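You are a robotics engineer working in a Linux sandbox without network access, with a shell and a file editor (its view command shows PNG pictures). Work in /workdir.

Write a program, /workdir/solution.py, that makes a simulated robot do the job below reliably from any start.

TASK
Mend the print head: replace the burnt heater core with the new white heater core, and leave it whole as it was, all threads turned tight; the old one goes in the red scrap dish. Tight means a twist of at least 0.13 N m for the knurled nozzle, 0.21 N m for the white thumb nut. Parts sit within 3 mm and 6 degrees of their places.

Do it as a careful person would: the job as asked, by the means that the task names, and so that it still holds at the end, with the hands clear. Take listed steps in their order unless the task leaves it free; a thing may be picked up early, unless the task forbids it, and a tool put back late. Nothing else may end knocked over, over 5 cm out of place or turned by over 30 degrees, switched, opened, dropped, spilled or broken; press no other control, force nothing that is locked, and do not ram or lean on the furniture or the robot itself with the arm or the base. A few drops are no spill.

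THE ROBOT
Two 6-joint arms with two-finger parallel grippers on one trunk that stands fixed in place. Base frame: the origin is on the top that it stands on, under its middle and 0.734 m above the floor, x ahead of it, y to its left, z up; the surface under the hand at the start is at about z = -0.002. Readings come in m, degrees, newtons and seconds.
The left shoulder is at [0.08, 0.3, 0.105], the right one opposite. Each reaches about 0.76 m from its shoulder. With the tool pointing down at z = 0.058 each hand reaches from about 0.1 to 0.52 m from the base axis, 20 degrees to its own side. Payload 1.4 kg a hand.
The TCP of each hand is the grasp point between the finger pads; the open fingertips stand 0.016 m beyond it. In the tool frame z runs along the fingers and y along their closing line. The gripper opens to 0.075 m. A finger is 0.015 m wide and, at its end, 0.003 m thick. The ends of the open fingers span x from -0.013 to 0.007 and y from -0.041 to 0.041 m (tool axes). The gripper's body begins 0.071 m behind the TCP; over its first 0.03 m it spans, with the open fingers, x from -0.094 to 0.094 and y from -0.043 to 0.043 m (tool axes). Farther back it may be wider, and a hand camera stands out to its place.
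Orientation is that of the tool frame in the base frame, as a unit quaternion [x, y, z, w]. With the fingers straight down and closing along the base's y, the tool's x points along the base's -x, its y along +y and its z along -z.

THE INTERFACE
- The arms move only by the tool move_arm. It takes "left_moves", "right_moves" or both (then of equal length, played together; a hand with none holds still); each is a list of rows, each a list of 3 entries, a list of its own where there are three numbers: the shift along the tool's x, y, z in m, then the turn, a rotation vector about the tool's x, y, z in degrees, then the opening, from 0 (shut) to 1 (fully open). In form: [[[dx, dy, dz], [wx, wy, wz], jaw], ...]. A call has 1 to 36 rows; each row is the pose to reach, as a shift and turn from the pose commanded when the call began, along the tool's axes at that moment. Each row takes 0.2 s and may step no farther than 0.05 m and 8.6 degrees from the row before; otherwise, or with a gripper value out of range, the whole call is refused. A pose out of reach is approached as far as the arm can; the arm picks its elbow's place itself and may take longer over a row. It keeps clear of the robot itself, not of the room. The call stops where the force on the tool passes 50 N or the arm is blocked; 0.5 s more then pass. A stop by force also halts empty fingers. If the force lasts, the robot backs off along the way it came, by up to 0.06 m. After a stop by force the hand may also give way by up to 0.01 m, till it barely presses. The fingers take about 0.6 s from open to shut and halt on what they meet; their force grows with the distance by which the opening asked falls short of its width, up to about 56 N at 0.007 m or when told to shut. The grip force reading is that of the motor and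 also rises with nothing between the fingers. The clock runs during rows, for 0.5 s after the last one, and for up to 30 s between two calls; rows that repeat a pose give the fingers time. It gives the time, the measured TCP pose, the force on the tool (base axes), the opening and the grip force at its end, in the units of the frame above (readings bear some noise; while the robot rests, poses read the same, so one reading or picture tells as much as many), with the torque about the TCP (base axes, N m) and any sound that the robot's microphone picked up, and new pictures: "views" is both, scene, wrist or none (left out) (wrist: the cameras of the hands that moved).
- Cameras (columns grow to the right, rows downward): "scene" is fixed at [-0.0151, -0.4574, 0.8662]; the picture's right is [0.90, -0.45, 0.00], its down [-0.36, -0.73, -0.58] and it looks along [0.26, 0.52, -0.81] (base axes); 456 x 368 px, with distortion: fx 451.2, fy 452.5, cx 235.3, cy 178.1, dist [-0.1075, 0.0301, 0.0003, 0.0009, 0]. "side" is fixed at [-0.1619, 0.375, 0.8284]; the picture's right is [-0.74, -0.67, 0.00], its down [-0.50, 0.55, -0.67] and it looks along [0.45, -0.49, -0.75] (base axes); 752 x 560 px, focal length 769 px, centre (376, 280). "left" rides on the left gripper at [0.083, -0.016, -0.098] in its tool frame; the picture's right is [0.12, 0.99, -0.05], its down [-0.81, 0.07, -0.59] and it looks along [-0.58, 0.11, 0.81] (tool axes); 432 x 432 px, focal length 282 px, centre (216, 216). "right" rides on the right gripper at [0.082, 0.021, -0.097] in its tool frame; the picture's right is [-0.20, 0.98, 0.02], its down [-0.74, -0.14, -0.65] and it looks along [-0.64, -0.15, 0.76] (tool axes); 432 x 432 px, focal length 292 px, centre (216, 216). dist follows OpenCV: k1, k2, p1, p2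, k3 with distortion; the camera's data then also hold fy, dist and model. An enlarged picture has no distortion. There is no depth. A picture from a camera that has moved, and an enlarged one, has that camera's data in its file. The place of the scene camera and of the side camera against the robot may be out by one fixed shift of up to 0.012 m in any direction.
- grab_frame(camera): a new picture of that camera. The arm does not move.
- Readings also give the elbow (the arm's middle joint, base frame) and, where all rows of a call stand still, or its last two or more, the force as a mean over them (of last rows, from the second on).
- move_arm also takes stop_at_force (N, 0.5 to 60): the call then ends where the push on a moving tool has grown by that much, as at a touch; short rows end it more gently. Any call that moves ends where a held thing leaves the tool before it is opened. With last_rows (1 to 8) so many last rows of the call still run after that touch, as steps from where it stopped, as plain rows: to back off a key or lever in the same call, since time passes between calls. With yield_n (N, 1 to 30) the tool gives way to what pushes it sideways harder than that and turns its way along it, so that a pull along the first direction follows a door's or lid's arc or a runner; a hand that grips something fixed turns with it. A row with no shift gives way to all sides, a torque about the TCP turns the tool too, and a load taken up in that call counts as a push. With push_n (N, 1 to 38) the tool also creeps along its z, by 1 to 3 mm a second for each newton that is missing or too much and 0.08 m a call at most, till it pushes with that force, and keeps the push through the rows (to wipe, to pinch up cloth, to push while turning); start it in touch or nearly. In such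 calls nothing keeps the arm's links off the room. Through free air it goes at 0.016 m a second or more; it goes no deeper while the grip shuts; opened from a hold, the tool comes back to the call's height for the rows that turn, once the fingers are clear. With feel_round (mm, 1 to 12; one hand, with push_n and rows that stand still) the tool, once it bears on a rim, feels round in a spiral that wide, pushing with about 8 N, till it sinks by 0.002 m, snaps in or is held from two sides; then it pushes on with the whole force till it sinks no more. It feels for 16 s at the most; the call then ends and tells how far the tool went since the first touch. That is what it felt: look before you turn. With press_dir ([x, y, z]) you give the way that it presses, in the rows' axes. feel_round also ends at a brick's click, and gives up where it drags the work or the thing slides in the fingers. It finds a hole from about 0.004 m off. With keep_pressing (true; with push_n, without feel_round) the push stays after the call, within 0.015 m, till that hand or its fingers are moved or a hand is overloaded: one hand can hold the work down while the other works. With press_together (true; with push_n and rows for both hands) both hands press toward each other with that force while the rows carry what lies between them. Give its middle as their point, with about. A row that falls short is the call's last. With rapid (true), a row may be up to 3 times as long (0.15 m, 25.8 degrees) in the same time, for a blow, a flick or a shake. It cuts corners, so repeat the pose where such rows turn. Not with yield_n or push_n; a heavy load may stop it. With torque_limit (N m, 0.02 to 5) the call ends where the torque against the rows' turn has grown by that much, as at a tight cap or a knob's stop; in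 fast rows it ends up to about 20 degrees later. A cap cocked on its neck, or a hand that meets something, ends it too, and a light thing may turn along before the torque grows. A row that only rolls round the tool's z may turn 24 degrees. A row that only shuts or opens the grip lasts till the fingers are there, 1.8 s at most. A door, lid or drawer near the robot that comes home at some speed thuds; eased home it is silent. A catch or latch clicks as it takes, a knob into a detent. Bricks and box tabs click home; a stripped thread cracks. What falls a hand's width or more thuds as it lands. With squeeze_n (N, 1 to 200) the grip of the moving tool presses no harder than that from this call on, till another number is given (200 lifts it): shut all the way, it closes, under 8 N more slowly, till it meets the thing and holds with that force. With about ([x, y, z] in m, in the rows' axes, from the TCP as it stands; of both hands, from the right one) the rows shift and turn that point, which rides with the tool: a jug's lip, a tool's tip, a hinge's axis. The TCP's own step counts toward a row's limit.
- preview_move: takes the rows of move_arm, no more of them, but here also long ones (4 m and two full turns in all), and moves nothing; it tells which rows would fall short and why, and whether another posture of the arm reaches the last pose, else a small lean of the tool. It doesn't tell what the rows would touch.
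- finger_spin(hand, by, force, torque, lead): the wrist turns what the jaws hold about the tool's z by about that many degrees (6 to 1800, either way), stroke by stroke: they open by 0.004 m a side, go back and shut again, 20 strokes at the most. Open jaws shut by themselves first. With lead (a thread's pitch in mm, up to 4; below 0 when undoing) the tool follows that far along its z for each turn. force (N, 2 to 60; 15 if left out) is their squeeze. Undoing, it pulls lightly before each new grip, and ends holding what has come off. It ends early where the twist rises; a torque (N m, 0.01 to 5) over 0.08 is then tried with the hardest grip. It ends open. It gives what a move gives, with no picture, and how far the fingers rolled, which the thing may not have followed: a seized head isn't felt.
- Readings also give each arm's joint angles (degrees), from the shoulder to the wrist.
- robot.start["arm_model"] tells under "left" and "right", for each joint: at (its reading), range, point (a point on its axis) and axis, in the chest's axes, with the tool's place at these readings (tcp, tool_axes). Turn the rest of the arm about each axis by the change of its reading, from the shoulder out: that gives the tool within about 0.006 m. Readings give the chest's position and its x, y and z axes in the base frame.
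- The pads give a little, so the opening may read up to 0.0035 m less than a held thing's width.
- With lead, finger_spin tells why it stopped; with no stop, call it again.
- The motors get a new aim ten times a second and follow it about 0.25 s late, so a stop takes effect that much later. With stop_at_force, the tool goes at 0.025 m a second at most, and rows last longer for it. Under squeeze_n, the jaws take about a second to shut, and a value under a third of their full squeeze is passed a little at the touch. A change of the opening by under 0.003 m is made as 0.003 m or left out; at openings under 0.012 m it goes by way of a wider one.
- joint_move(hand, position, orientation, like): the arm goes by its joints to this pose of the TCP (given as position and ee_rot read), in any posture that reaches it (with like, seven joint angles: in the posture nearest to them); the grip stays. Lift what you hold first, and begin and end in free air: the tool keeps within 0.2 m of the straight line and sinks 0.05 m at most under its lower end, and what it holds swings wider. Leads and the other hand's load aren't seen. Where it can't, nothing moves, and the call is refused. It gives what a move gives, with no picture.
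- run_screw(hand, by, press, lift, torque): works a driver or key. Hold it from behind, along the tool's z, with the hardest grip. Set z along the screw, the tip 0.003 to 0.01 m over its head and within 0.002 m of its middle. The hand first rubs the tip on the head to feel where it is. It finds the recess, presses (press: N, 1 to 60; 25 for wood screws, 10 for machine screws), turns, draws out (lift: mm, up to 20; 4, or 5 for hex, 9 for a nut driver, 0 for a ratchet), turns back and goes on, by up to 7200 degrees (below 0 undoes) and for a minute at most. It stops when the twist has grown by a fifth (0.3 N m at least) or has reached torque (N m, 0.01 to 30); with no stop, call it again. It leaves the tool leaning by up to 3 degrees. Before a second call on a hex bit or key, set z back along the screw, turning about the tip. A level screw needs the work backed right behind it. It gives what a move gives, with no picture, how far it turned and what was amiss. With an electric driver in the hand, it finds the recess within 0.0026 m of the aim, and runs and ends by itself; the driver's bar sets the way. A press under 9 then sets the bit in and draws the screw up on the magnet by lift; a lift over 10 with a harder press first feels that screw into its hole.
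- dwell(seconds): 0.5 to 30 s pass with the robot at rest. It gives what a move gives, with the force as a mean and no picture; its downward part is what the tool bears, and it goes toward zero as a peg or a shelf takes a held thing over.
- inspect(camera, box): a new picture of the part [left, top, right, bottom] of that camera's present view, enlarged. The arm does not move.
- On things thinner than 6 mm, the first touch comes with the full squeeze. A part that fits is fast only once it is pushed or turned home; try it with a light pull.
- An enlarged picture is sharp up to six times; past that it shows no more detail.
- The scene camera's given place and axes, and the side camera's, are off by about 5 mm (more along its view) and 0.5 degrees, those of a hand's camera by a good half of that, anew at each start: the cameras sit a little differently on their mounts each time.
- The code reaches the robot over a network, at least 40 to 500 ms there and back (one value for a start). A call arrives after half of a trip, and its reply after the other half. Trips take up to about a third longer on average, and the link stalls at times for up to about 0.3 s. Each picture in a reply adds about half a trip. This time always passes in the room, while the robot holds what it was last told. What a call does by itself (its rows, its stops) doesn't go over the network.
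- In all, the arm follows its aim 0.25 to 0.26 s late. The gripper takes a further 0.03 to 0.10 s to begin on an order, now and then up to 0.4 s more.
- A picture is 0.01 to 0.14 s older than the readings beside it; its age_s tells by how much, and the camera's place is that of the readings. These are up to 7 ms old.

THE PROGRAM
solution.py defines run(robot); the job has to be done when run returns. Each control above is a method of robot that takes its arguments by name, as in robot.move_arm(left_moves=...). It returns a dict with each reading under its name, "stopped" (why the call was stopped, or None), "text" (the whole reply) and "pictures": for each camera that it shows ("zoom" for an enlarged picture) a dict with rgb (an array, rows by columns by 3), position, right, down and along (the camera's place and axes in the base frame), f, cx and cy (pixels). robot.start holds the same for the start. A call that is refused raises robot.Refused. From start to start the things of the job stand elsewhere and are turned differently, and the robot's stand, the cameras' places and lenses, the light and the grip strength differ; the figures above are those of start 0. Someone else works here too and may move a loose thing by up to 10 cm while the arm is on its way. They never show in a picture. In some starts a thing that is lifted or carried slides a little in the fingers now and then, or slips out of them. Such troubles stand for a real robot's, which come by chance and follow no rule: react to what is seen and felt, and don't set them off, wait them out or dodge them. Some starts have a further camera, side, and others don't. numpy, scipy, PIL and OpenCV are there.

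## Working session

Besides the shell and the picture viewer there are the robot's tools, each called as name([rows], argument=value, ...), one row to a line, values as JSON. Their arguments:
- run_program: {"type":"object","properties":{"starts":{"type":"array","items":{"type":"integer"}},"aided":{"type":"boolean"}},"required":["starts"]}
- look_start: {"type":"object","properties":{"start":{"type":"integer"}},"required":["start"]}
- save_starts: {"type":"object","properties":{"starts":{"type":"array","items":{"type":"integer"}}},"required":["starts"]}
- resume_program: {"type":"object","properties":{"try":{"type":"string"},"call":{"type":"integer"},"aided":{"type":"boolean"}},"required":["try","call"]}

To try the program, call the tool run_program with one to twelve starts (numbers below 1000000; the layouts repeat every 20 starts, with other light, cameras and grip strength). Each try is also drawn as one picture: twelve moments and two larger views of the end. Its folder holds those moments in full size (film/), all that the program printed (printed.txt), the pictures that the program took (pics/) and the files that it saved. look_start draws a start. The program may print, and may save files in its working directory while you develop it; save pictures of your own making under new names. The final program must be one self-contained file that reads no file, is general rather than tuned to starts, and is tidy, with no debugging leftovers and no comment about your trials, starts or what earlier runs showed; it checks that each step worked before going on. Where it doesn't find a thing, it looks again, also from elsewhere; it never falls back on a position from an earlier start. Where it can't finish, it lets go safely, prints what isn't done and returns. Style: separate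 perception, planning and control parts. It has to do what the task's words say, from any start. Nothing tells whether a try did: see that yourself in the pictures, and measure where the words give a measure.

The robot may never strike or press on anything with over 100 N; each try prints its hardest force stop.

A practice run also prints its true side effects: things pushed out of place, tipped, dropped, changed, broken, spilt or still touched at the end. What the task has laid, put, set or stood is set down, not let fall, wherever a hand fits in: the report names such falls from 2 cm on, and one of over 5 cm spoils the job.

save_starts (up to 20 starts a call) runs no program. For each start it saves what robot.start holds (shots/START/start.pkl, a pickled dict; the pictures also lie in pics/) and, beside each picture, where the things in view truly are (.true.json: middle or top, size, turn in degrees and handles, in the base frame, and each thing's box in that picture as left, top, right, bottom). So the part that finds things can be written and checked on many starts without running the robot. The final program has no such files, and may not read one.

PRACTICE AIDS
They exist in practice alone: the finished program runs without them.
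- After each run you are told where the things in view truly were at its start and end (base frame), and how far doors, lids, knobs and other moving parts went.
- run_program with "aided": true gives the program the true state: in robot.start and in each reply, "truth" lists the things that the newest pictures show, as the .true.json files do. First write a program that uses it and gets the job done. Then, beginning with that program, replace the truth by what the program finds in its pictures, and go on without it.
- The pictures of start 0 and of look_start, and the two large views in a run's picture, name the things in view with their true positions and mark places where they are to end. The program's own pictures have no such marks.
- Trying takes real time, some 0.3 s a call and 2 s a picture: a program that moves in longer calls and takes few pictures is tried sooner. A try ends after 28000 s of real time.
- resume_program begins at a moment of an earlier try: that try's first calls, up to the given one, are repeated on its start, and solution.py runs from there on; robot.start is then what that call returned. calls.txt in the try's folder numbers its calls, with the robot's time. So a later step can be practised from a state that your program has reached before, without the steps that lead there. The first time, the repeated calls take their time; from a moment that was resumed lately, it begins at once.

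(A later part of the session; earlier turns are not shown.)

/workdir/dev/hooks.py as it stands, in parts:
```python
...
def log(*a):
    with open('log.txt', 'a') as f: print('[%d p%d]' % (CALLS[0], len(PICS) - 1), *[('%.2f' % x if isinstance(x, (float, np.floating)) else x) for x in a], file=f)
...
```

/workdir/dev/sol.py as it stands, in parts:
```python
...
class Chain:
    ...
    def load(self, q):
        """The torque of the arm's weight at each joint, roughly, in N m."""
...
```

```bash
cd /workdir && cat src/50_arm.py src/40_kin.py src/10_geometry.py
```

```text
# ======================================================================================
# Control: one arm
# ======================================================================================

class Arm:
    """Plays joint paths as rows of move_arm and keeps the commanded joints (aim) in step."""

    WIDE = 75.0
    ALOFT = 380.0
    STIFFNESS = np.array([1.45, 1.45, 1.45, 0.17, 0.17, 0.17])  # N m a degree

    def __init__(self, robot, side):
        self.robot, self.side, self.chain = robot, side, Chain(robot.start, side)
        self.take(robot.start)
        self.aim, self.jaw = self.q.copy(), min(self.opening, self.WIDE)
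        self.forget_bias()

    def take(self, reply):
        def read(name):
            return np.array(reply[f'{self.side}_{name}'], float)
        self.read = frame(read('position') * 1e3, Rotation.from_quat(read('ee_rot')).as_rotvec(degrees=True))
        self.q = self.chain.solve(self.read, read('joint angles')[JOINTS], as_read=True)
        self.force = read('mean force' if f'{self.side}_mean force' in reply else 'wrist_force')
        self.torque, self.opening, self.text = read('torque'), float(read('opening')) * 1e3, reply.get('text', '')
        self.reply = reply  # DEV

    def forget_bias(self):
        """bias is how far the tool was last seen from where the calibration puts it, trim how much
        farther than its goal it has to be sent."""
        self.bias, self.trim, self.goal = np.zeros(6), np.zeros(6), self.chain.true_pose(self.aim)

    def correct(self, tool):
        self.bias = gap(tool, self.chain.true_pose(self.q))

    def pose(self):
        """Where the tool is by the joint readings and the last look."""
        return nudge(self.chain.true_pose(self.q), self.bias)

    def lag(self):
        """How far the tool is held off its goal."""
        return gap(self.pose(), self.goal)

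    def twist(self):
        """The torque against a clockwise turn, from its reading and from how far the wrist gives."""
        give = gap(self.read, self.chain.read_pose(self.aim))[5]
        return (self.torque[2] + 0.125 * give) / 2

    def play(self, path, jaws=None, **options):
        """Runs the joint path, with an opening for each point of it."""
        path, jaws = list(path), [self.jaw] * len(path) if jaws is None else list(jaws)
        while path:
            back, steps = inv(self.chain.read_pose(self.aim)), [np.zeros(6)]
            for q in path[:36]:
                step = gap(back @ self.chain.read_pose(q), np.eye(4))
                if norm(step[3:] - steps[-1][3:]) > 180:
                    step[3:] *= 1 - 360 / norm(step[3:])
                steps.append(step)
            rows = [[(step[:3] / 1e3).tolist(), step[3:].tolist(), float(np.clip(jaw / self.WIDE, 0, 1))]
                    for step, jaw in zip(steps[1:], jaws)]
            strides = norm(np.diff(steps, axis=0).reshape(-1, 2, 3), axis=2)
            rapid = {'rapid': True} if (strides > [48, 8.3]).any() else {}
            reply = self.robot.move_arm(**{f'{self.side}_moves': rows}, **rapid, **options)
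            self.take(reply)
            self.aim, self.jaw = path[len(rows) - 1], jaws[len(rows) - 1]
            del path[:len(rows)], jaws[:len(rows)]
            if reply['stopped'] or 'out of reach' in self.text:
                self.aim, self.goal, self.trim = self.q.copy(), self.pose(), np.zeros(6)
                kind = Slip if 'left the tool' in self.text else Trouble
                raise kind(f"a move was cut short ({reply['stopped'] or 'out of reach'})")

    def follow(self, poses, jaws=None, shake=0.0):
        """Goes through the poses, one a row; a dying shake at the end lets the joints' friction go."""
        path = [self.aim]
        for pose in poses:
            path.append(self.chain.solve(nudge(pose, self.trim - self.bias), path[-1]))
        if shake:
            swing = shake * np.array([0.6, 1, -1, 1, 1, 1])
            path += [path[-1] + swing * (1 - i / 8) * (-1) ** i for i in range(9)]
        self.goal = poses[-1]
        self.play(path[1:], jaws and (jaws + jaws[-1:] * len(path))[:len(path) - 1])

    def move(self, pose, pace=20, shake=0.0):
        self.follow(line(self.goal, pose, pace) + [pose], shake=shake)

    def settle(self, pose, within=0.7):
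        """Brings the tool to the pose as nearly as its friction lets it."""
        for _ in range(3):
            self.move(pose, 8, shake=0.7)
            miss = self.lag()[:3]
            if norm(miss) < within:
                return
            if norm(miss) > 7:
                raise Trouble('something is in the way of the hand')
            self.trim[:3] -= 0.7 * miss

    def relax(self):
        """Stops pushing against whatever holds the tool."""
        self.trim = np.zeros(6)
        self.move(self.pose())

    def push(self, force):
        """Bears straight down with about this force, without tipping the soft wrist."""
        tool, points, axes = self.chain.links(self.q)
        torques = np.cross(axes, tool[:3, 3] - points) @ [0, 0, -force] / 1e3
        self.swing(self.chain.solve(nudge(self.goal, self.trim - self.bias), self.q) + torques / self.STIFFNESS, 0.2)

    def grip(self, jaw, **options):
        self.play([self.aim] * 2, [jaw] * 2, **options)

    def swing(self, q, speed=1.0):
        """Goes straight, joint by joint, to the readings q."""
        count = int(max(abs(q - self.aim) / [7, 5, 5, 5, 7, 16]) / speed) + 1
        self.play([*np.linspace(self.aim, q, count + 1)[1:], q])

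    def high_over(self, place):
        """The leaning pose, above everything on the bench, from which the hand comes down to a place."""
        bearing, reach = self.chain.bearing(place), np.clip(self.chain.distance(place), 230, 340)
        return pinch(self.chain.points[0] * [1, 1, 0] + apply(spin(bearing), (reach, 0, self.ALOFT)), bearing, 45)

    def is_aloft(self):
        return self.goal[2, 3] > self.ALOFT - 50

    def rise(self):
        if not self.is_aloft():
            self.move(up(max(0.0, 160 - self.goal[2, 3])) @ self.goal)
            self.move(self.high_over(self.goal[:3, 3]), 30)

    def swing_aloft(self, q):
        """Swings to q; the hand hangs lowest halfway through a roll, so the arm is raised there."""
        if abs(q[5] - self.aim[5]) > 60:
            self.swing((q + self.aim) / 2 - [0, 0, 12, 0, 0, 0])
        self.swing(q)
        self.forget_bias()

    def look_out(self, bearing, shoulder, wrist):
        """Holds the camera high over the bench at an inward bearing, looking outward with the wrist
        at 114 and inward at -114.  With the shoulder at -10 the elbow stays over the base."""
        self.rise()
        self.swing_aloft(np.array([bearing, shoulder, 51 - shoulder, 84, 90, wrist], float))

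    def come_down(self, pose):
        self.swing_aloft(self.chain.posture(self.high_over(pose[:3, 3])))
        self.move(pose)


# ======================================================================================
# Planning: kinematics and their calibration
# ======================================================================================

JOINTS = [0, 1, 3, 4, 5, 6]


class Chain:
    """One arm's kinematics, as read and as it truly stands (joint offsets and sag under weight)."""

    SAG = np.array([0, 0.03, 0.15, 0.6, 0.3, 0])
    SAG_SPREAD = np.array([0.01, 0.08, 0.15, 0.6, 0.6, 0.01])

    def __init__(self, start, side):
        model = start['arm_model'][side]
        chest = np.array([0, 0, start['chest position'][2]])
        self.home = np.array(model['at'])[JOINTS]
        self.low, self.high = (np.array(model['range'])[JOINTS] + [3.5, -3.5]).T
        self.points = (np.array(model['point'])[JOINTS] + chest) * 1e3
        self.axes = np.array(model['axis'])[JOINTS]
        self.axes /= norm(self.axes, axis=1)[:, None]
        axes = Rotation.from_matrix(np.array(model['tool_axes']).T)
        self.tool = frame((np.array(model['tcp']) + chest) * 1e3, axes.as_rotvec(degrees=True))
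        self.inward = np.sign(self.axes[0, 2])
        self.offset, self.sag = np.zeros(6), np.zeros(6)

    def links(self, q):
        """The tool's pose, and a point and the axis of each joint."""
        pose, points, axes = np.eye(4), np.empty((6, 3)), np.empty((6, 3))
        for i in range(6):
            points[i], axes[i] = apply(pose, self.points[i]), pose[:3, :3] @ self.axes[i]
            step = frame(turn=self.axes[i] * (q[i] - self.home[i]))
            step[:3, 3] = self.points[i] - step[:3, :3] @ self.points[i]
            pose = pose @ step
        return pose @ self.tool, points, axes

    def read_pose(self, q):
        return self.links(q)[0]

    def load(self, q):
        """The torque of the arm's weight at each joint, roughly, in N m."""
        tool, p, axes = self.links(q)
        centres = np.array([p[0], (p[1] + p[2]) / 2, 0.35 * p[2] + 0.65 * p[3], p[4], p[5],
                            apply(tool, (-30, 0, -90))])
        weights = np.array([0, 12, 14, 4, 4, 7.0])
        levers = np.array([weights[i:] @ (centres[i:] - p[i]) for i in range(6)]) / 1e3
        return levers[:, 0] * axes[:, 1] - levers[:, 1] * axes[:, 0]

    def bent(self, q):
        return q + self.offset + self.sag * self.load(q)

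    def true_pose(self, q):
        return self.read_pose(self.bent(q))

    def solve(self, pose, q, as_read=False):
        """Joint readings that bring the tool to the pose; at a joint's end the tool leans instead."""
        q, scale = np.array(q, float), np.array([1, 1, 1, 0.2, 0.2, 0.2])
        low, high = (self.low - 10, self.high + 10) if as_read else (self.low, self.high)
        for _ in range(60):
            now, points, axes = self.links(q if as_read else self.bent(q))
            error = gap(pose, now) * scale
            slopes = np.c_[np.radians(np.cross(axes, now[:3, 3] - points)), axes].T * scale[:, None]
            free = np.ones(6, bool)
            for _ in range(3):
                part, step = slopes[:, free], np.zeros(6)
                step[free] = np.linalg.solve(part.T @ part + 1e-4 * np.eye(free.sum()), part.T @ error)
                blocked = ((q >= high) & (step > 0)) | ((q <= low) & (step < 0))
                if not blocked.any():
                    break
                free &= ~blocked
            largest = abs(step).max()
            q = np.clip(q + step * 15 / max(largest, 15), low, high)
            if largest < 2e-3:
                break
        return q

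    def posture(self, pose):
        """The joint readings for the pose, with the elbow up."""
        roll = np.clip(-self.inward * self.roll(pose), -110, 110)
        return self.solve(pose, [self.inward * self.bearing(pose[:3, 3]), 25, 78, 70, 90, roll])

    def reaches(self, pose):
        miss = gap(pose, self.true_pose(self.posture(pose)))
        return norm(miss[:3]) < 0.5 and norm(miss[3:]) < 0.7

    def bearing(self, position):
        return heading(np.asarray(position)[:2] - self.points[0, :2])

    def roll(self, pose):
        """How far the hand is turned from looking straight away from the shoulder."""
        return wrap(heading(pose[:3, 1]) - 90 - self.bearing(pose[:3, 3]))

    def distance(self, position):
        return norm(np.asarray(position)[:2] - self.points[0, :2])


def calibrate(chain, views, mount, pivot):
    """Sets the chain's offsets and sag from views of the head, each the joint readings and the pose
    in the camera of a head of unit width.  Gives the head's pose and width."""
    loads = [chain.load(q) for q, _ in views]
    last = chain.read_pose(views[-1][0]) @ mount @ views[-1][1]

    def misses(x):
        head, rows = frame(x[12:15], (0, 0, x[15])) @ pivot, []
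        for (q, unit), load in zip(views, loads):
            camera = chain.read_pose(q + x[:6] + x[6:12] * load) @ mount
            miss = gap(camera @ frame(unit[:3, 3] * (x[16] - 1)) @ unit @ pivot, head)
            ray = head[:3, 3] - camera[:3, 3]
            far = max(1.0, norm(unit[:3, 3]) / 280)
            across = miss[:3] - (1 - 1 / far ** 2) * ray * (miss[:3] @ ray) / (ray @ ray)
            rows += [across / (0.5 * far), miss[3:] / (0.17 * far ** 2)]
        return np.r_[np.ravel(rows), x[:6] / 2, (x[6:12] - chain.SAG) / chain.SAG_SPREAD,
                     x[14] / 6, (x[16] - 0.96) / 0.06]

    start = np.r_[chain.offset, chain.SAG, last[:2, 3], 0, heading(last[:3, 0]), 0.96]
    x = least_squares(misses, start, loss='soft_l1', f_scale=2).x
    chain.offset, chain.sag = x[:6], x[6:12]
    chain.misses = misses(x)[:6 * len(views)].reshape(-1, 6)  # DEV
    return frame(x[12:15], (0, 0, x[15])), x[16]


"""Replace the heater core of a print head.

Lengths are in mm and angles in degrees; poses are 4 x 4 matrices.  The arm's readings are
only roughly true, so the hand camera fits solid models of the head, the parts and the fingers
to its pictures, and every fine move is corrected from those fits.
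"""
from collections import namedtuple
from contextlib import suppress

import cv2
import numpy as np
from scipy.ndimage import distance_transform_edt, gaussian_filter1d
from scipy.optimize import least_squares
from scipy.spatial import ConvexHull
from scipy.spatial.transform import Rotation


class Trouble(Exception):
    """A step could not be done."""


class Slip(Trouble):
    """The fingers lost touch with what they gripped."""


# ======================================================================================
# Geometry
# ======================================================================================

inv = np.linalg.inv
norm = np.linalg.norm


def frame(shift=(0, 0, 0), turn=(0, 0, 0)):
    pose = np.eye(4)
    pose[:3, :3] = cv2.Rodrigues(np.radians(np.array(turn, float)))[0]
    pose[:3, 3] = shift
    return pose


def up(height):
    return frame((0, 0, height))


def spin(angle):
    return frame(turn=(0, 0, angle))


def nudge(pose, x):
    """The pose shifted by x[:3] and turned by x[3:6] about its own origin, in the outer axes."""
    moved = frame(turn=x[3:6]) @ pose
    moved[:3, 3] = pose[:3, 3] + x[:3]
    return moved


def gap(a, b):
    """The nudge that takes pose b to pose a."""
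    turn = Rotation.from_matrix(a[:3, :3] @ b[:3, :3].T).as_rotvec(degrees=True)
    return np.r_[a[:3, 3] - b[:3, 3], turn]


def apply(pose, points):
    return np.asarray(points) @ pose[:3, :3].T + pose[:3, 3]


def heading(vector):
    return np.degrees(np.arctan2(vector[1], vector[0]))


def tilt(pose):
    return np.degrees(np.arccos(np.clip(pose[2, 2], -1, 1)))


def wrap(angle):
    return (angle + 180) % 360 - 180


def line(start, end, pace):
    """Poses from start (left out) to end, at most pace apart."""
    step = gap(end, start)
    count = int(max(norm(step[:3]) / pace, norm(step[3:]) / 7)) + 1
    return [nudge(start, step * (i + 1) / count) for i in range(count)]


def square_grid(centre, half, cell):
    steps = np.arange(-half, half + cell / 2, cell)
    return np.asarray(centre)[:2] + np.dstack(np.meshgrid(steps, steps, indexing='ij'))


def pinch(point, yaw, lean=0.0):
    """The tool pose with the fingertips at the point, the camera looking along the heading yaw
    and the fingers pointing lean degrees that way from straight down."""
    return frame(point, (0, 0, yaw)) @ frame(turn=(0, 180 - lean, 0)) @ frame((1, 0, -16))
```

```bash
cd /workdir && cat src/20_models.py src/21_shapes.py src/30_tracker.py src/35_spotting.py
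```

```text
# ======================================================================================
# Models: convex solids of one colour each.  The head and its parts are given at unit size;
# their width and height factors are measured at each start.
# ======================================================================================

COLOURS = dict(orange=(150, 55, 25), teal=(35, 125, 100), blue=(30, 60, 140), black=(38, 38, 40),
               white=(185, 180, 175), steel=(130, 128, 125), grey=(95, 92, 90), dark=(22, 22, 22),
               brass=(125, 88, 20), copper=(150, 80, 30), burnt=(55, 40, 32),
               navy=(15, 28, 70), finger=(55, 52, 50), wood=(125, 105, 65))


class Solid:
    """The convex hull of some points; weight tells how much its outline is trusted, and sunk how deep
    inside another solid it still shows."""

    def __init__(self, colour, points, weight=1.0, sunk=0.0):
        self.colour, self.points, self.weight, self.sunk = colour, np.array(points, float), weight, sunk
        self._planes = None

    @property
    def planes(self):
        if self._planes is None:
            self._planes = np.unique(np.round(ConvexHull(self.points).equations, 6), axis=0)
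        return self._planes


def lathe(profile, centre=(0, 0), sides=48):
    a = np.arange(sides) * 2 * np.pi / sides
    return np.vstack([np.c_[centre[0] + r * np.cos(a), centre[1] + r * np.sin(a), np.full(sides, z)]
                      for r, z in profile])


def rod(radius, bottom, top, centre=(0, 0), sides=48):
    return lathe([(radius, bottom), (radius, top)], centre, sides)


def inlay(colour, radius, height, weight=1.0):
    """A disc in the face of a solid; a smaller one shows through a larger one."""
    return Solid(colour, rod(radius, height - 0.02, height + 0.02), weight, 6 - radius / 2)


def block(xs, ys, zs, bevel):
    t = np.radians([0, 30, 60, 90])
    corner = np.array([[np.cos(a) * np.cos(b), np.sin(a) * np.cos(b), np.sin(b)]
                       for a in t for b in t[:3]] + [[0, 0, 1]])
    return np.vstack([np.array([x, y, z]) + bevel * (corner - 1) * [i, j, k]
                      for x, i in zip(xs, (-1, 1)) for y, j in zip(ys, (-1, 1))
                      for z, k in zip(zs, (-1, 1))])


def head_solids():
    """The bare head: origin on the bench under the heater stud, x toward the nut's stud."""
    return [
        Solid('orange', block((«px0:-39.9», «px1:59.6»), («py0:-33.9», «py1:61.9»), (0, «pz:12.9»), «pr:2.0»)),
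        Solid('orange', block((«tx0:-61.8», -38), («ty0:2.4», «ty1:25.7»), (0, «tz:3.25»), 0.3)),
        Solid('orange', block((58, «tx1:81.5»), («ty0», «ty1»), (0, «tz»), 0.3)),
        Solid('steel', rod(«sr:4.3», «tz», «sz:6.4», («sx0:-52.2», «sy:14.2»), 24), 0.5),
        Solid('steel', rod(«sr», «tz», «sz», («sx1:71.8», «sy»), 24), 0.5),
        Solid('teal', block((«bx0:-26.0», «bx1:51.9»), («by0:-24.0», «by1:24.1»), («pz», «bz:45.2»), «br:3.1»)),
        Solid('teal', block((«ox0:31.3», «ox1:49.1»), («oy0:-9.9», «oy1:23.1»), (42, «oz:80.3»), «obv:2.0»)),
        Solid('steel', block((«mx0:-20.6», «mx1:20.4»), («my0:24.1», «my1:30.0»), («pz», «mz:53.8»), 2.1), 0.3),
        Solid('dark', block((«mx2:-19.9», «mx3:19.7»), («my1», «my2:46.2»), («pz», «mz2:53.1»), 2.1), 0.3),
        Solid('steel', block((«mx0», «mx1»), («my2», «my3:52.9»), («pz», «mz»), 2.1), 0.3),
        Solid('dark', block((«fx0:-20.0», -10.9), (-12.3, 12.3), («bz», «fz:67.0»), 1), 0.1),
        Solid('steel', rod(«hr:10.6», «bz», 74), 0.2),
        Solid('steel', rod(«hd:12.35», 74, «hz:75.7»), 0.3),
        Solid('steel', lathe([(«ur:3.0», «hz»), («ur», «uz:94.0» - 1), (2, «uz»)], sides=24), 0.5),
        Solid('steel', lathe([(«vr:2.5», «oz»), («vr», «vz:99.9» - 1), (1.5, «vz»)], («vx:40.15», 0), 24), 0.5),
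        Solid('steel', lathe([(«wr:2.0», «oz»), («wr», «wz:88.2» - 1), (1, «wz»)], («vx», «wy:16.0»), 24), 0.3)]


def duct_solids():
    solids = []
    for i in range(24):
        a = np.radians(15 * (i + np.array([0, 0.5, 1])))
        rim = [(«dr:23.05», t) for t in a] + [(«dri:14.4», t) for t in a[::2]]
        solids.append(Solid('black', [[r * np.cos(t), r * np.sin(t), z]
                                      for r, t in rim for z in (0, «dz:9.75»)]))
    arm = [[x, y, z] for x in (17, 40) for y in (-«da:9», «da») for z in (0, «dz»)]
    ear = np.vstack([rod(«dw:8.75», 0, «dz», (40, y), 32) for y in (0, 16)])
    return solids + [Solid('black', arm), Solid('black', ear)]


def core_solids(colour, bush):
    return [Solid(colour, lathe([(«kr» - 0.5, 0), («kr:10», 0.5), («kr», «kz» - 0.5), («kr» - 0.5, «kz:11.65»)])),
            inlay(bush, «kb:6.55», «kz2:11.35»), inlay(bush, «kb», 0.3)]


def finger_solids(side):
    """One finger in the tool frame, with its pad at y = 0."""
    tip = [[«g1:5.84», 0, «g2:15.45»], [«g3:6.14», 1.5, 15.95], [«g3», «g4:2.97», 15.65], [«g5:-4.79», 0, «g6:15.34»], [«g5», 3, «g6»]]
    knee = [[«g7:6.39», «g8:0.3», «g9:-11.6»], [«g7», «g10:7.71», «g9»], [«g11:-20.4», «g12:0.3», «g13:-1.7»], [«g11», 3, «g13»]]
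    heel = [[«g14:-47.0», «g15:2.3», «g16:-30.7»], [«g14», 3, -55], [«g14», 15, -55]]
    back = [[«g17:6.4», «g18:20.66», «g19:-42.5»], [«g17», 3, -55], [«g17», «g20:25.6», -55]]
    mirror = np.array([1, side, 1])
    return [Solid('finger', mirror * (tip + knee)),
            Solid('finger', mirror * (knee + heel + back), 0.5),
            Solid('finger', mirror * (heel + [[-80, 3, -38], [-80, 3, -55]]), 0),
            Solid('finger', mirror * block((-47, 6), (2, 27), (-70, -55), 0), 0),
            Solid('finger', mirror * block((-90, -8), (-40, 25), (-70, -56), 0), 0)]


HEAD = head_solids()
FINGERS = {'finger -y': -1, 'finger +y': 1}
SHAPES = {
    'head': HEAD,
    **{name: finger_solids(side) for name, side in FINGERS.items()},
    'nut': [Solid('white', lathe([(«nr:10.7», «nz0:4.5»), («nr», «nz1:12.85» - 0.9), («nr» - 0.9, «nz1»)]), 0.5),
            Solid('white', rod(«nb:7.0», 0, «nz0»), 0.3), inlay('grey', «ng:5.5», «nz1», 0.3), inlay('dark', «nh:2.9», «nz2:12.3»),
            inlay('grey', «ng», 0, 0.3), inlay('dark', «nh», 0)],
    'duct': duct_solids(),
    'cover': [Solid('blue', rod(«cr:13.52», 0, «cz:24.8»)), Solid('blue', rod(«cf:16.0», 0, «cfz:3.3»)),
              inlay('dark', «ch:4.75», «cz», 0.3), inlay('navy', 10.5, 0, 0.3)],
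    'nozzle': [Solid('brass', rod(«zr:7.88», 0, «zz:8.0»)), Solid('brass', lathe([(«zc:6.2», «zz»), (0.7, «zt:15.5»)]))],
    'old core': core_solids('burnt', 'burnt'),
    'new core': core_solids('white', 'copper')}
SEATS = {'nut': (40, 0, «seat_nut:90.3»), 'duct': (0, 0, «oz»), 'cover': (0, 0, «seat_cover:75.7»),
         'nozzle': (0, 0, «seat_nozzle:87.7»), 'old core': (0, 0, «hz»), 'new core': (0, 0, «hz»)}
SHAPES['sketch of the head'] = HEAD[:3] + HEAD[5:7] + HEAD[8:9] + [
    Solid(colour, points + SEATS[name]) for name, colour, points in (
        ('duct', 'black', rod(23, 0, 10, sides=12)), ('cover', 'blue', rod(14, 0, 25, sides=12)),
        ('nut', 'white', rod(11, 4, 13, sides=12)))]


# ======================================================================================
# Perception: fitting models to pictures
# ======================================================================================

def tone(rgb):
    """Log colour with brightness played down: its differences hardly depend on the light."""
    mix = np.array([[0.2, 0.2, 0.2], [1, -1, 0], [0.5, 0.5, -1]], np.float32)
    return np.log(np.asarray(rgb, np.float32) + 20) @ mix.T


def wood_like(rgb, wood):
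    """Which pixels have the hue of the wood, in light or in shadow."""
    def hue(colour):
        colour = np.asarray(colour, np.float32) + 3
        return np.log(colour[..., :2] / colour[..., 1:])

    rgb, own = cv2.GaussianBlur(rgb.astype(np.float32), (0, 0), 0.8), hue(wood)
    along, across = np.moveaxis(hue(rgb) @ np.array([own, own[::-1] * [-1, 1]]).T / (own @ own), 2, 0)
    brightness = rgb.sum(2) / np.sum(wood)
    return (along > 0.7) & (along < 1.6) & (abs(across) < 0.2) & (brightness > 0.35) & (brightness < 1.8)


class Picture:
    """A picture of a hand camera; clear tells which pixels the hand leaves free."""

    def __init__(self, data, wood):
        self.rgb, self.f = np.ascontiguousarray(data['rgb'], np.uint8), data['f']
        self.centre = np.array([data['cx'], data['cy']]) - 0.5
        self.size = np.array(self.rgb.shape[1::-1])
        if data.get('dist') is not None:
            ideal = np.array([[self.f, 0, self.centre[0]], [0, self.f, self.centre[1]], [0, 0, 1]])
            lens = ideal.copy()
            lens[1, 1] = data.get('fy', self.f)
            self.rgb = cv2.undistort(self.rgb, lens, np.array(data['dist'], float), None, ideal)
        axes = Rotation.from_matrix(np.c_[data['right'], data['down'], data['along']])
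        self.pose = frame(np.array(data['position']) * 1e3, axes.as_rotvec(degrees=True))
        self.woody, self.clear = wood_like(self.rgb, wood), np.ones(self.rgb.shape[:2], bool)
        self.wood = np.median(self.rgb[self.woody], axis=0) if self.woody.mean() > 0.1 else wood
        self.colours = {**COLOURS, 'wood': self.wood}

    def silhouette(self, placed, margin):
        """Which pixels lie on the placed solids or within margin pixels of them."""
        mask = np.zeros(self.rgb.shape[:2], np.uint8)
        for solid, pose, _ in placed:
            cv2.fillConvexPoly(mask, cv2.convexHull(self.project(apply(pose, solid.points)).astype(np.int32)), 1)
        return cv2.dilate(mask, np.ones((2 * margin + 1, 2 * margin + 1))) > 0

    def from_above(self, image, grid, height):
        """What the image holds for a grid of places at this height; zero outside the picture."""
        pixels = self.pixels(np.dstack([grid, np.full(grid.shape[:2], height)])).astype(np.float32)
        return cv2.remap(image.astype(np.float32), pixels, None, cv2.INTER_LINEAR)

    def project(self, points):
        """Pixels of points in the camera's frame."""
        return self.f * points[..., :2] / np.maximum(points[..., 2:], 5) + self.centre

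    def rays(self, pixels):
        flat = (np.asarray(pixels) - self.centre) / self.f
        return np.concatenate([flat, np.ones(flat.shape[:-1] + (1,))], -1)

    def pixels(self, points):
        """Pixels of points in the world."""
        return self.project(apply(inv(self.pose), points))

    def on_level(self, pixels, height):
        """The points of the world at this height that the pixels show."""
        rays = self.rays(pixels) @ self.pose[:3, :3].T
        return self.pose[:3, 3] + rays * (height - self.pose[2, 3]) / np.minimum(rays[..., 2:], -1e-3)

    def holds(self, pixels, border=0):
        return ((pixels >= border) & (pixels <= self.size - 1 - border)).all(-1)


def solids_at(poses):
    """The placed solids (solid, pose, body) of bodies at the given poses."""
    return [(solid, pose, body) for body, pose in poses.items() for solid in SHAPES[body]]


def first_hit(picture, placed, pixels):
    """For each pixel the index of the nearest of the placed solids, or -1."""
    rays = picture.rays(pixels)
    depth, index = np.full(len(pixels), np.inf), np.full(len(pixels), -1)
    for k, (solid, pose, _) in enumerate(placed):
        corners = picture.project(apply(pose, solid.points))
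        near = np.flatnonzero(((pixels >= corners.min(0)) & (pixels <= corners.max(0))).all(1))
        if not len(near):
            continue
        back, normals = inv(pose), solid.planes[:, :3]
        slope = rays[near] @ (normals @ back[:3, :3]).T
        at = -(normals @ back[:3, 3] + solid.planes[:, 3]) / np.where(slope == 0, 1e-12, slope)
        enter, leave = np.where(slope < 0, at, 0).max(1), np.where(slope >= 0, at, np.inf).min(1)
        hit = (enter < leave) & (enter - solid.sunk < depth[near])
        depth[near[hit]], index[near[hit]] = enter[hit] - solid.sunk, k
    return index


def outline(picture, placed, wanted):
    """Samples of the visible outlines of the wanted bodies, with the change of tone across each."""
    parts = []
    for k, (solid, pose, body) in enumerate(placed):
        points = apply(pose, solid.points)
        if body not in wanted or solid.weight <= 0 or points[:, 2].min() < 10:
            continue
        corners = picture.project(points)
        i = cv2.convexHull(corners.astype(np.float32), returnPoints=False)[:, 0]
        j = np.roll(i, -1)
        sides = corners[j] - corners[i]
        lengths = norm(sides, axis=1) + 1e-9
        ends = np.r_[0, np.cumsum(lengths)]
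        count = int(np.clip(ends[-1] / 5, 12, 400))
        along = (np.arange(count) + 0.5) * ends[-1] / count
        e = np.searchsorted(ends, along) - 1
        i, j, t = i[e], j[e], (along - ends[e]) / lengths[e]
        pixel = corners[i] + t[:, None] * sides[e]
        t = (t / points[j, 2] / (t / points[j, 2] + (1 - t) / points[i, 2]))[:, None]
        parts.append(dict(solid=np.full(count, k), pixel=pixel,
                          i=i, j=j, t=t,  # DEV
                          normal=np.c_[sides[e, 1], -sides[e, 0]] / lengths[e, None],
                          point=solid.points[i] * (1 - t) + solid.points[j] * t,
                          weight=np.full(count, solid.weight), body=np.full(count, body, object)))
    if not parts:
        return None
    edges = {key: np.concatenate([p[key] for p in parts]) for key in parts[0]}
    edges = subset(edges, picture.holds(edges['pixel'], 5))
    probes = np.vstack([edges['pixel'] + d * edges['normal'] for d in (-2.5, -0.3, 0.3, 2.5)])
    deep, inside, outside, beyond = first_hit(picture, placed, probes).reshape(4, -1)
    names = np.array([solid.colour for solid, _, _ in placed] + ['wood'])
    tones = tone([picture.colours[name] for name in names])
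    edges['step'] = tones[edges['solid']] - tones[beyond]
    edges = subset(edges, (inside == edges['solid']) & (names[deep] == names[inside])
                   & (names[outside] == names[beyond]) & (norm(edges['step'], axis=1) > 0.22))
    return edges if len(edges['solid']) > 5 else None


def subset(table, keep):
    return {key: column[keep] for key, column in table.items()}


def find_edges(image, edges, reach):
    """Along each normal, the nearest change of tone of the expected kind: pixels, and which exist."""
    pixel, normal = edges['pixel'], edges['normal']
    offsets = np.arange(-int(reach) - 5, int(reach) + 5.1, 0.5)
    profile = 0
    for beside in range(-2, 3):
        start = pixel + beside * normal[:, ::-1] * [-1, 1]
        grid = (start[:, None] + offsets[None, :, None] * normal[:, None]).astype(np.float32)
        profile = profile + cv2.remap(image, grid[..., 0], grid[..., 1], cv2.INTER_LINEAR,
                                      borderMode=cv2.BORDER_REPLICATE) / 5
    change = -6 * gaussian_filter1d(tone(profile), 2.4, axis=1, order=1, mode='nearest')
    size = norm(edges['step'], axis=1)[:, None]
    like = np.einsum('nsc,nc->ns', change, edges['step'] / size)
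    unlike = np.sqrt(np.maximum((change ** 2).sum(2) - like ** 2, 0))
    match = (like - 0.35 * unlike) / size
    peak = (match >= np.roll(match, 1, 1)) & (match > np.roll(match, -1, 1)) & (abs(offsets) <= reach)
    score = np.where(peak, np.minimum(match, 0.7) * np.exp(-0.5 * (offsets / reach) ** 2), 0)
    best = np.clip(score.argmax(1), 8, len(offsets) - 9)
    window = profile[np.arange(len(best))[:, None], best[:, None] + np.arange(-8, 9)]
    contrast = window[:, 2:5].mean(1) - window[:, -5:-2].mean(1)
    slope = np.maximum(-np.diff(np.einsum('nsc,nc->ns', window, contrast), axis=1), 0)[:, 2:-2]
    slope = np.maximum(slope - 0.25 * slope.max(1, keepdims=True), 0) + 1e-9
    shift = offsets[best] + slope @ (np.arange(12) - 5.5) / 2 / slope.sum(1)
    return pixel + shift[:, None] * normal, score.max(1) > 0.13


def slide(picture, edges, reach):
    """The shift, in pixels, at which the outline meets most changes of tone."""
    small = cv2.GaussianBlur(tone(cv2.pyrDown(picture.rgb)), (0, 0), 1.5)
    reach = int(min(reach, picture.size.min()) / 2)
    slopes = np.pad(np.dstack(np.gradient(small, axis=(1, 0))), [(reach, reach), (reach, reach), (0, 0)])
    edges = subset(edges, slice(None, None, 1 + len(edges['pixel']) // 150))
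    score = 0
    for (u, v), normal, step in zip((edges['pixel'] / 2).round().astype(int), edges['normal'], edges['step']):
        expected = (-4.5 * np.outer(normal, step) / (step @ step)).astype(np.float32).ravel()
        score = score + np.clip(slopes[v:v + 2 * reach + 1, u:u + 2 * reach + 1] @ expected, 0, 0.5)
    best = np.unravel_index(score.argmax(), score.shape)
    return 2.0 * (np.array(best[::-1]) - reach)


def fit(picture, poses, wanted, spread, reaches):
    """Finds the parameters x, expected within +-spread of zero, that lay the outlines on the picture.

    poses(x) maps the names of bodies to their poses in the camera.  Gives x and the share of the
    wanted bodies' outlines that was met.
    """
    x, prior = np.zeros(len(spread)), 1 / np.square(np.array(spread, float))
    image, share = picture.rgb.astype(np.float32), 0.0
    for reach in reaches:
        edges = outline(picture, solids_at(poses(x)), wanted)
        if edges is None:
            return x, 0.0
        edges['seen'], found = find_edges(image, edges, reach)
        met = subset(edges, found)
        groups = [(body, met['body'] == body) for body in wanted]

        def misses(values):
            placed, points = poses(values), np.empty_like(met['point'])
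            for body, rows in groups:
                points[rows] = apply(placed[body], met['point'][rows])
            return ((picture.project(points) - met['seen']) * met['normal']).sum(1)

        for tolerance in (reach / 2, reach / 4):
            miss, base = misses(x), x
            slopes = np.array([(misses(x + 1e-3 * e) - miss) / 1e-3 for e in np.eye(len(x))]).T
            for _ in range(6):
                left = miss + slopes @ (x - base)
                weight = 0.3 * met['weight'] / (1 + (left / tolerance) ** 2) ** 1.5 / max(tolerance, 1) ** 2
                x = x - np.linalg.solve(slopes.T @ (slopes * weight[:, None]) + np.diag(prior),
                                        slopes.T @ (weight * left) + prior * x)
        close = abs(misses(x)) < 1.2 + picture.f / 600
        share = met['weight'][close].sum() / edges['weight'].sum()
        edges['r'] = np.full(len(found), 99.0); edges['r'][found] = misses(x)  # DEV
    picture.__dict__.setdefault('fits', {})[tuple(wanted)] = {k: edges[k] for k in ('pixel', 'r')}  # DEV
    return x, share


# ======================================================================================
# Perception: first guesses from wide pictures
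# ======================================================================================

def colours_round(picture, poses, body):
    """For a grid of pixels on and around a body: the names of the models' colours, and the colours seen."""
    placed = solids_at(poses)
    corners = np.vstack([picture.project(apply(poses[body], solid.points)) for solid in SHAPES[body]])
    pixels = corners.min(0) + square_grid((0.5, 0.5), 0.625, 0.05).reshape(-1, 2) * np.ptp(corners, axis=0)
    pixels = pixels[picture.holds(pixels)].round().astype(int)
    pixels = pixels[picture.clear[pixels[:, 1], pixels[:, 0]]]
    names = np.array([solid.colour for solid, _, _ in placed] + ['wood'])
    return names[first_hit(picture, placed, pixels)], picture.rgb[pixels[:, 1], pixels[:, 0]]


def resemblance(picture, poses, body):
    """How well, from -1 to 1, the colours on and around a body agree with those of the models."""
    names, seen = colours_round(picture, poses, body)
    if len(names) < 400:
        return -1.0
    expected, seen = tone([picture.colours[name] for name in names]), tone(seen)
    expected, seen = expected - expected.mean(0), seen - seen.mean(0)
    return float((expected * seen).sum() / (norm(expected) * norm(seen) + 1e-6))


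def learn_shade(picture, poses, body):
    """Makes the colours that the picture expects as bright as they show on and around the body."""
    names, seen = colours_round(picture, poses, body)
    for name in set(names):
        colour = np.array(picture.colours[name])
        picture.colours[name] = colour * np.clip(np.median(seen[names == name].sum(1)) / colour.sum(), 0.25, 1.5)


def patches(mask, least):
    """The outlines of the mask's patches of at least so many pixels."""
    found, _ = cv2.findContours(mask.astype(np.uint8), cv2.RETR_EXTERNAL, cv2.CHAIN_APPROX_NONE)
    return [patch[:, 0] for patch in found if cv2.contourArea(patch) >= least]


def bare_wood(picture):
    """Which pixels show the bare bench."""
    mask = cv2.morphologyEx((picture.woody & picture.clear).astype(np.uint8), cv2.MORPH_OPEN, np.ones((3, 3)))
    _, labels, stats, _ = cv2.connectedComponentsWithStats(mask, connectivity=4)
    return (mask > 0) & (stats[labels, cv2.CC_STAT_AREA] > 600)


def red_things(picture):
    red, green, blue = np.moveaxis(picture.rgb + 5.0, 2, 0)
    return (red > 1.8 * green) & (red > 1.5 * blue) & (green - blue < 0.22 * (red - blue)) & picture.clear


def head_guesses(picture, scale):
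    """Poses of the whole head that explain a blue patch as its cover, the best first."""
    red, green, blue = np.moveaxis(picture.rgb + 10.0, 2, 0)
    view, sketch, guesses = inv(picture.pose), 'sketch of the head', []
    for patch in patches((blue > 1.5 * red) & (blue > 1.2 * green), 20):
        place = picture.on_level(patch.mean(0), 90)
        width = np.sqrt(cv2.contourArea(patch)) * apply(view, place)[2] / picture.f
        if 16 < width < 50 and norm(place) < 900:
            poses = [frame(place - [0, 0, 90], (0, 0, yaw)) for yaw in range(0, 360, 10)]
            scores = [resemblance(picture, {sketch: view @ pose @ scale}, sketch) for pose in poses]
            guesses.append((max(scores), poses[np.argmax(scores)]))
    return [pose for score, pose in sorted(guesses, key=lambda guess: -guess[0]) if score > 0.45]


def find_dish(pictures, grid, level):
    """The middle of the red patch that is most like the square dish, or None."""
    seen = sum(picture.from_above(picture.clear, grid, level + 15) for picture in pictures)
    red = sum(picture.from_above(red_things(picture), grid, level + 15) for picture in pictures)
    mask = cv2.morphologyEx((red > 0.5 * seen + 0.1).astype(np.uint8), cv2.MORPH_OPEN, np.ones((3, 3)))
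    best, best_score = None, 0.6
    for patch in patches(mask, 100):
        rim = grid[patch[:, 1], patch[:, 0]].astype(np.float32)
        middle, sides, _ = cv2.minAreaRect(rim)
        score = cv2.contourArea(rim) / max(sides) ** 2
        log('red', np.array(middle), np.array(sides), score)  # DEV
        if 55 < min(sides) and max(sides) < 115 and score > best_score:
            best, best_score = np.array(middle), score
    return best


def part_guesses(picture, name, grid, level):
    """Places where the picture shows a spot of the part's colour, the best first."""
    step = tone(COLOURS[SHAPES[name][0].colour]) - tone(picture.wood)
    change = (tone(picture.rgb) - tone(picture.wood)) / norm(step)
    like = change @ step / norm(step)
    unlike = np.sqrt(np.maximum((change ** 2).sum(2) - like ** 2, 0))
    likeness = np.clip(np.minimum(like, 2.5 - like) - 0.7 * unlike - 0.2, 0, 0.5) * picture.clear
    likeness = picture.from_above(likeness, grid, level + 8)
    bare = picture.from_above(bare_wood(picture), grid, level)
    size = HANDLING[name].width / norm(grid[0, 1] - grid[0, 0])
    score = cv2.GaussianBlur(likeness, (0, 0), 0.35 * size) - cv2.GaussianBlur(likeness, (0, 0), size)
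    score *= cv2.GaussianBlur(bare, (0, 0), size) ** 2
    peaks = (score > 0.01) & (score == cv2.dilate(score, np.ones((int(2 * size), int(2 * size)))))
    log('peaks', np.sort(score[peaks])[::-1][:4] * 100)  # DEV
    return grid[peaks][np.argsort(-score[peaks])]
```

```bash
cd /workdir && cat dev/ed.py dev/full.py dev/hooks.py dev/e1.py dev/res.py; ls runs | tail -30; df -h /workdir | tail -1
```

```text
import glob
def _f(key): 
    f=glob.glob('/workdir/src/*%s*.py'%key); assert len(f)==1,(key,f); return f[0]
def sub(key,old,new):
    f=_f(key); s=open(f).read(); assert s.count(old)==1,(key,s.count(old),old); open(f,'w').write(s.replace(old,new))
def span(key,a,b,new):
    f=_f(key); s=open(f).read(); assert s.count(a)==1,(key,s.count(a),a); i=s.index(a); j=s.index(b,i+1) if b else len(s); open(f,'w').write(s[:i]+new+s[j:])
# ---- dev hooks
import pickle, time, sys, traceback, os
np.set_printoptions(precision=2, suppress=True, linewidth=200)
PICS = []; CALLS = [0]; T0 = time.time()
def log(*a):
    with open('log.txt', 'a') as f: print('[%d p%d]' % (CALLS[0], len(PICS) - 1), *[('%.2f' % x if isinstance(x, (float, np.floating)) else x) for x in a], file=f)
class Spy:
    def __init__(s, r): s.r = r; s.start = r.start; s.Refused = r.Refused; s.truth = r.start.get('truth')
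    def __getattr__(s, n):
        def call(**kw):
            CALLS[0] += 1; d = getattr(s.r, n)(**kw); s.truth = d.get('truth')
            extra = [l for l in d['text'].split('\n') if not l.startswith(('left_', 'right_', 'chest', 'time', 'left joints', 'right joints')) and 'times; it has' not in l and 'stops so far' not in l and l.strip() not in ('', 'taken')]
            if d.get('stopped') or extra: log('REPLY', n, d.get('stopped'), extra)
            return d
        return call
_shoot = Eye.shoot
def shoot(s, *a, **k):
    p = _shoot(s, *a, **k); f = sys._getframe(1); p.name = f.f_code.co_name + '<' + f.f_back.f_code.co_name + '<' + f.f_back.f_back.f_code.co_name; w = s.world
    p.state = dict(q=s.arm.q.copy(), head=w.head, width=w.width, height=w.height, mount=s.mount.copy(), seated=dict(w.seated), loose=dict(w.loose), held=w.held, hold=w.hold, dish=w.dish, truth=s.arm.robot.truth, guess=p.pose.copy(), call=CALLS[0], side=s.arm.side, wood=s.wood); p.opening = s.arm.opening; PICS.append(p); return p
Eye.shoot = shoot
MOVES = []; _play = Arm.play
def play(s, *a, **k):
    _play(s, *a, **k); MOVES.append(dict(call=CALLS[0], aim=s.aim.copy(), q=s.q.copy(), F=s.force, T=s.torque, o=s.opening, t=s.reply['time'], pose=s.pose(), goal=s.goal))
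Arm.play = play
def show(a, tag):
    log(tag, 't', a.reply['time'], 'e', gap(a.read, a.chain.read_pose(a.aim)), 'q6 %.0f' % a.q[5], 'F', a.force, 'T', a.torque, 'o', a.opening, a.reply[a.side + '_gripper_force'])
def thing(truth, name): return next((t for t in truth if t['name'] == name and 'centre' in t), None)
class Pk(pickle.Pickler):
    def persistent_id(s, o):
        if isinstance(o, Spy): return 'robot'
        if isinstance(o, type) and globals().get(o.__name__) is o and o.__module__ == __name__: return o.__name__
class Up(pickle.Unpickler):
    def persistent_load(s, i): return s.robot if i == 'robot' else globals()[i]
OUT = {}
def checkpoint(obj, tag):
    with open('ck_%s.pkl' % tag, 'wb') as f: Pk(f).dump((obj, CALLS[0], OUT))
    log('CHECKPOINT', tag, 'call', CALLS[0], 't', MOVES and MOVES[-1]['t'])
    if tag == STOP: raise SystemError('stop')
STOP = None
def restore(robot, path):
    u = Up(open(path, 'rb')); u.robot = robot; obj, CALLS[0], o = u.load(); OUT.update(o); return obj
main = run
def run(robot):
    robot = Spy(robot); OUT.update({k: dict(v) for k, v in robot.start.get('pictures', {}).items() if k in ('scene', 'side')})
    try: main(robot)
    except SystemError: pass
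    except Exception: log(traceback.format_exc()); print(traceback.format_exc()[-600:])
    finally:
        pickle.dump(MOVES, open('moves.pkl', 'wb'))
        pickle.dump([dict(p.__dict__, kind='pic', woody=np.packbits(p.woody), clear=np.packbits(p.clear)) for p in PICS], open('log.pkl', 'wb')); log('real s', time.time() - T0, 'cpu', time.process_time())
def main(robot):
    job = restore(robot, '/workdir/runs/025_start12/ck_10.pkl'); w = job.worker; arm, world = w.arm, w.world; arm.take(robot.start)
    name = 'nozzle'
    for k, (tip, dx) in enumerate(((2.3, 0), (0.3, 0), (4.3, 0), (2.3, 3), (2.3, -3))):
        HANDLING[name] = HANDLING[name]._replace(tip=tip)
        grasp = w.plan.pinch_on(name, world.seat(name), 60, 0) @ frame((dx, 0, 0))
        if k == 0: w.reach_seated(name, grasp)
        else: w.turn_back(name, 60, 0); w.line_up(name, grasp)
        arm.settle(arm.goal, 0.5)
        w.close_on(name, 200); show(arm, 'grip'); T = []
        w.eye.shoot(world.corners(name, world.seat(name)), 14)
        for i in range(14):
            w.turn(name, -5); T.append(arm.twist())
        log('RES', tip, dx, (np.array(T) * 100).round(), np.mean(T[4:]), arm.lag(), arm.opening)
# summary of runs: python3 dev/res.py 027
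import sys,glob,re
for d in sorted(glob.glob('/workdir/runs/%s_*'%sys.argv[1]),key=lambda d:int(d.split('start')[1])):
    try: L=open(d+'/log.txt',errors='ignore').read().split('\n')
    except OSError: continue
    tw=[];step=''
    for l in L:
        if 'STEP' in l: step=l.split('STEP')[1]; tw.append([])
        if '] tighten' in l: tw[-1].append(float(l.split()[4]))
    cal=[l for l in L if '] cal ' in l]; c=re.findall(r'\] ([\d.]+) ([\d.]+) \[',cal[-1]) if cal else ''
    print(d.split('/')[-1],c,'last:',step,'| twist',[(len(t),max(t)) for t in tw if t],'snap' if any('snap' in l for l in L) else 'NO SNAP')
    for l in L:
        if 'TROUBLE' in l or 'Error' in l or ('REPLY' in l and not re.search(r"None \['heard: (pop|snap)'\]",l)): print('    ',l[:170])
020_start4
021_start1
021_start13
022_start10
022_start12
022_start13
022_start19
022_start2
022_start5
023_start1
023_start12
023_start13
024_start1
024_start12
024_start13
025_start1
025_start12
025_start13
025_start19
026_start12
027_start0
027_start10
027_start2
027_start3
027_start4
027_start5
027_start6
027_start7
027_start8
027_start9
/dev/vda        252G  7.2G   74G   9% /
```

```bash
cd /workdir && cat > dev/t13.py <<'E'
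# stats of held fits over runs
import sys,glob,pickle,re,numpy as np
np.set_printoptions(precision=1,suppress=True,linewidth=200)
for d in sorted(sum([glob.glob('/workdir/runs/%s_*'%r) for r in sys.argv[1:]],[])):
    try: P=pickle.load(open(d+'/log.pkl','rb'))
    except Exception as e: print(d,e); continue
    out=[]
    for l in open(d+'/log.txt'):
        m=re.match(r'\[(\d+) p(\d+)\] fit (.*?) ([\d.]+) (-?[\d.]+) \[(.*)\]',l)
        if m and P[int(m[2])]['name'].startswith('see_held'):
            x=np.array(m[6].split(),float); s=np.sqrt(float(m[4])*max(0,float(m[5])))
            if s<0.6 or abs(x[:3]).max()>1.5 or abs(x[3:]).max()>3: out.append('%s p%s %s %.2f %s'%(m[3],m[2],P[int(m[2])]['name'].split('<')[1],s,x))
    print(d.split('/')[-1],*out,sep='\n   ')
E
python3 dev/t13.py 025 027
```

```text
025_start1
   cover p154 fetch 0.46 [-0.4  0.   0.2  0.  -0.5 -0. ]
   cover p156 put_on 0.50 [-0.1 -0.1  0.1 -0.  -0.1 -0. ]
   cover p158 put_on 0.47 [-0.   0.   0.1  0.   0.1 -0. ]
   nut p175 fetch 0.57 [ 0.1 -0.2 -0.  -0.   0.2  0. ]
025_start12
   cover p98 fetch 0.50 [-0.1 -0.   0.3 -0.  -0.1  0. ]
   cover p100 put_on 0.48 [-0.  -0.   0.1 -0.   0.1  0. ]
   cover p102 put_on 0.48 [-0.1 -0.   0.1 -0.  -0.  -0. ]
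   cover p104 put_on 0.49 [ 0.  -0.   0.1 -0.   0.1  0. ]
025_start13
   cover p110 fetch 0.47 [-0.6 -0.   0.2  0.  -0.1 -0. ]
   cover p112 put_on 0.45 [-0.1 -0.   0.2 -0.   0.   0. ]
   cover p114 put_on 0.45 [-0.1 -0.   0.1 -0.   0.1  0. ]
025_start19
   cover p111 fetch 0.57 [-0.  -0.   0.2 -0.   0.1  0. ]
   cover p113 put_on 0.56 [-0.1 -0.   0.1 -0.   0.1  0. ]
027_start0
027_start10
027_start2
027_start3
027_start4
027_start5
027_start6
027_start7
027_start8
027_start9
```

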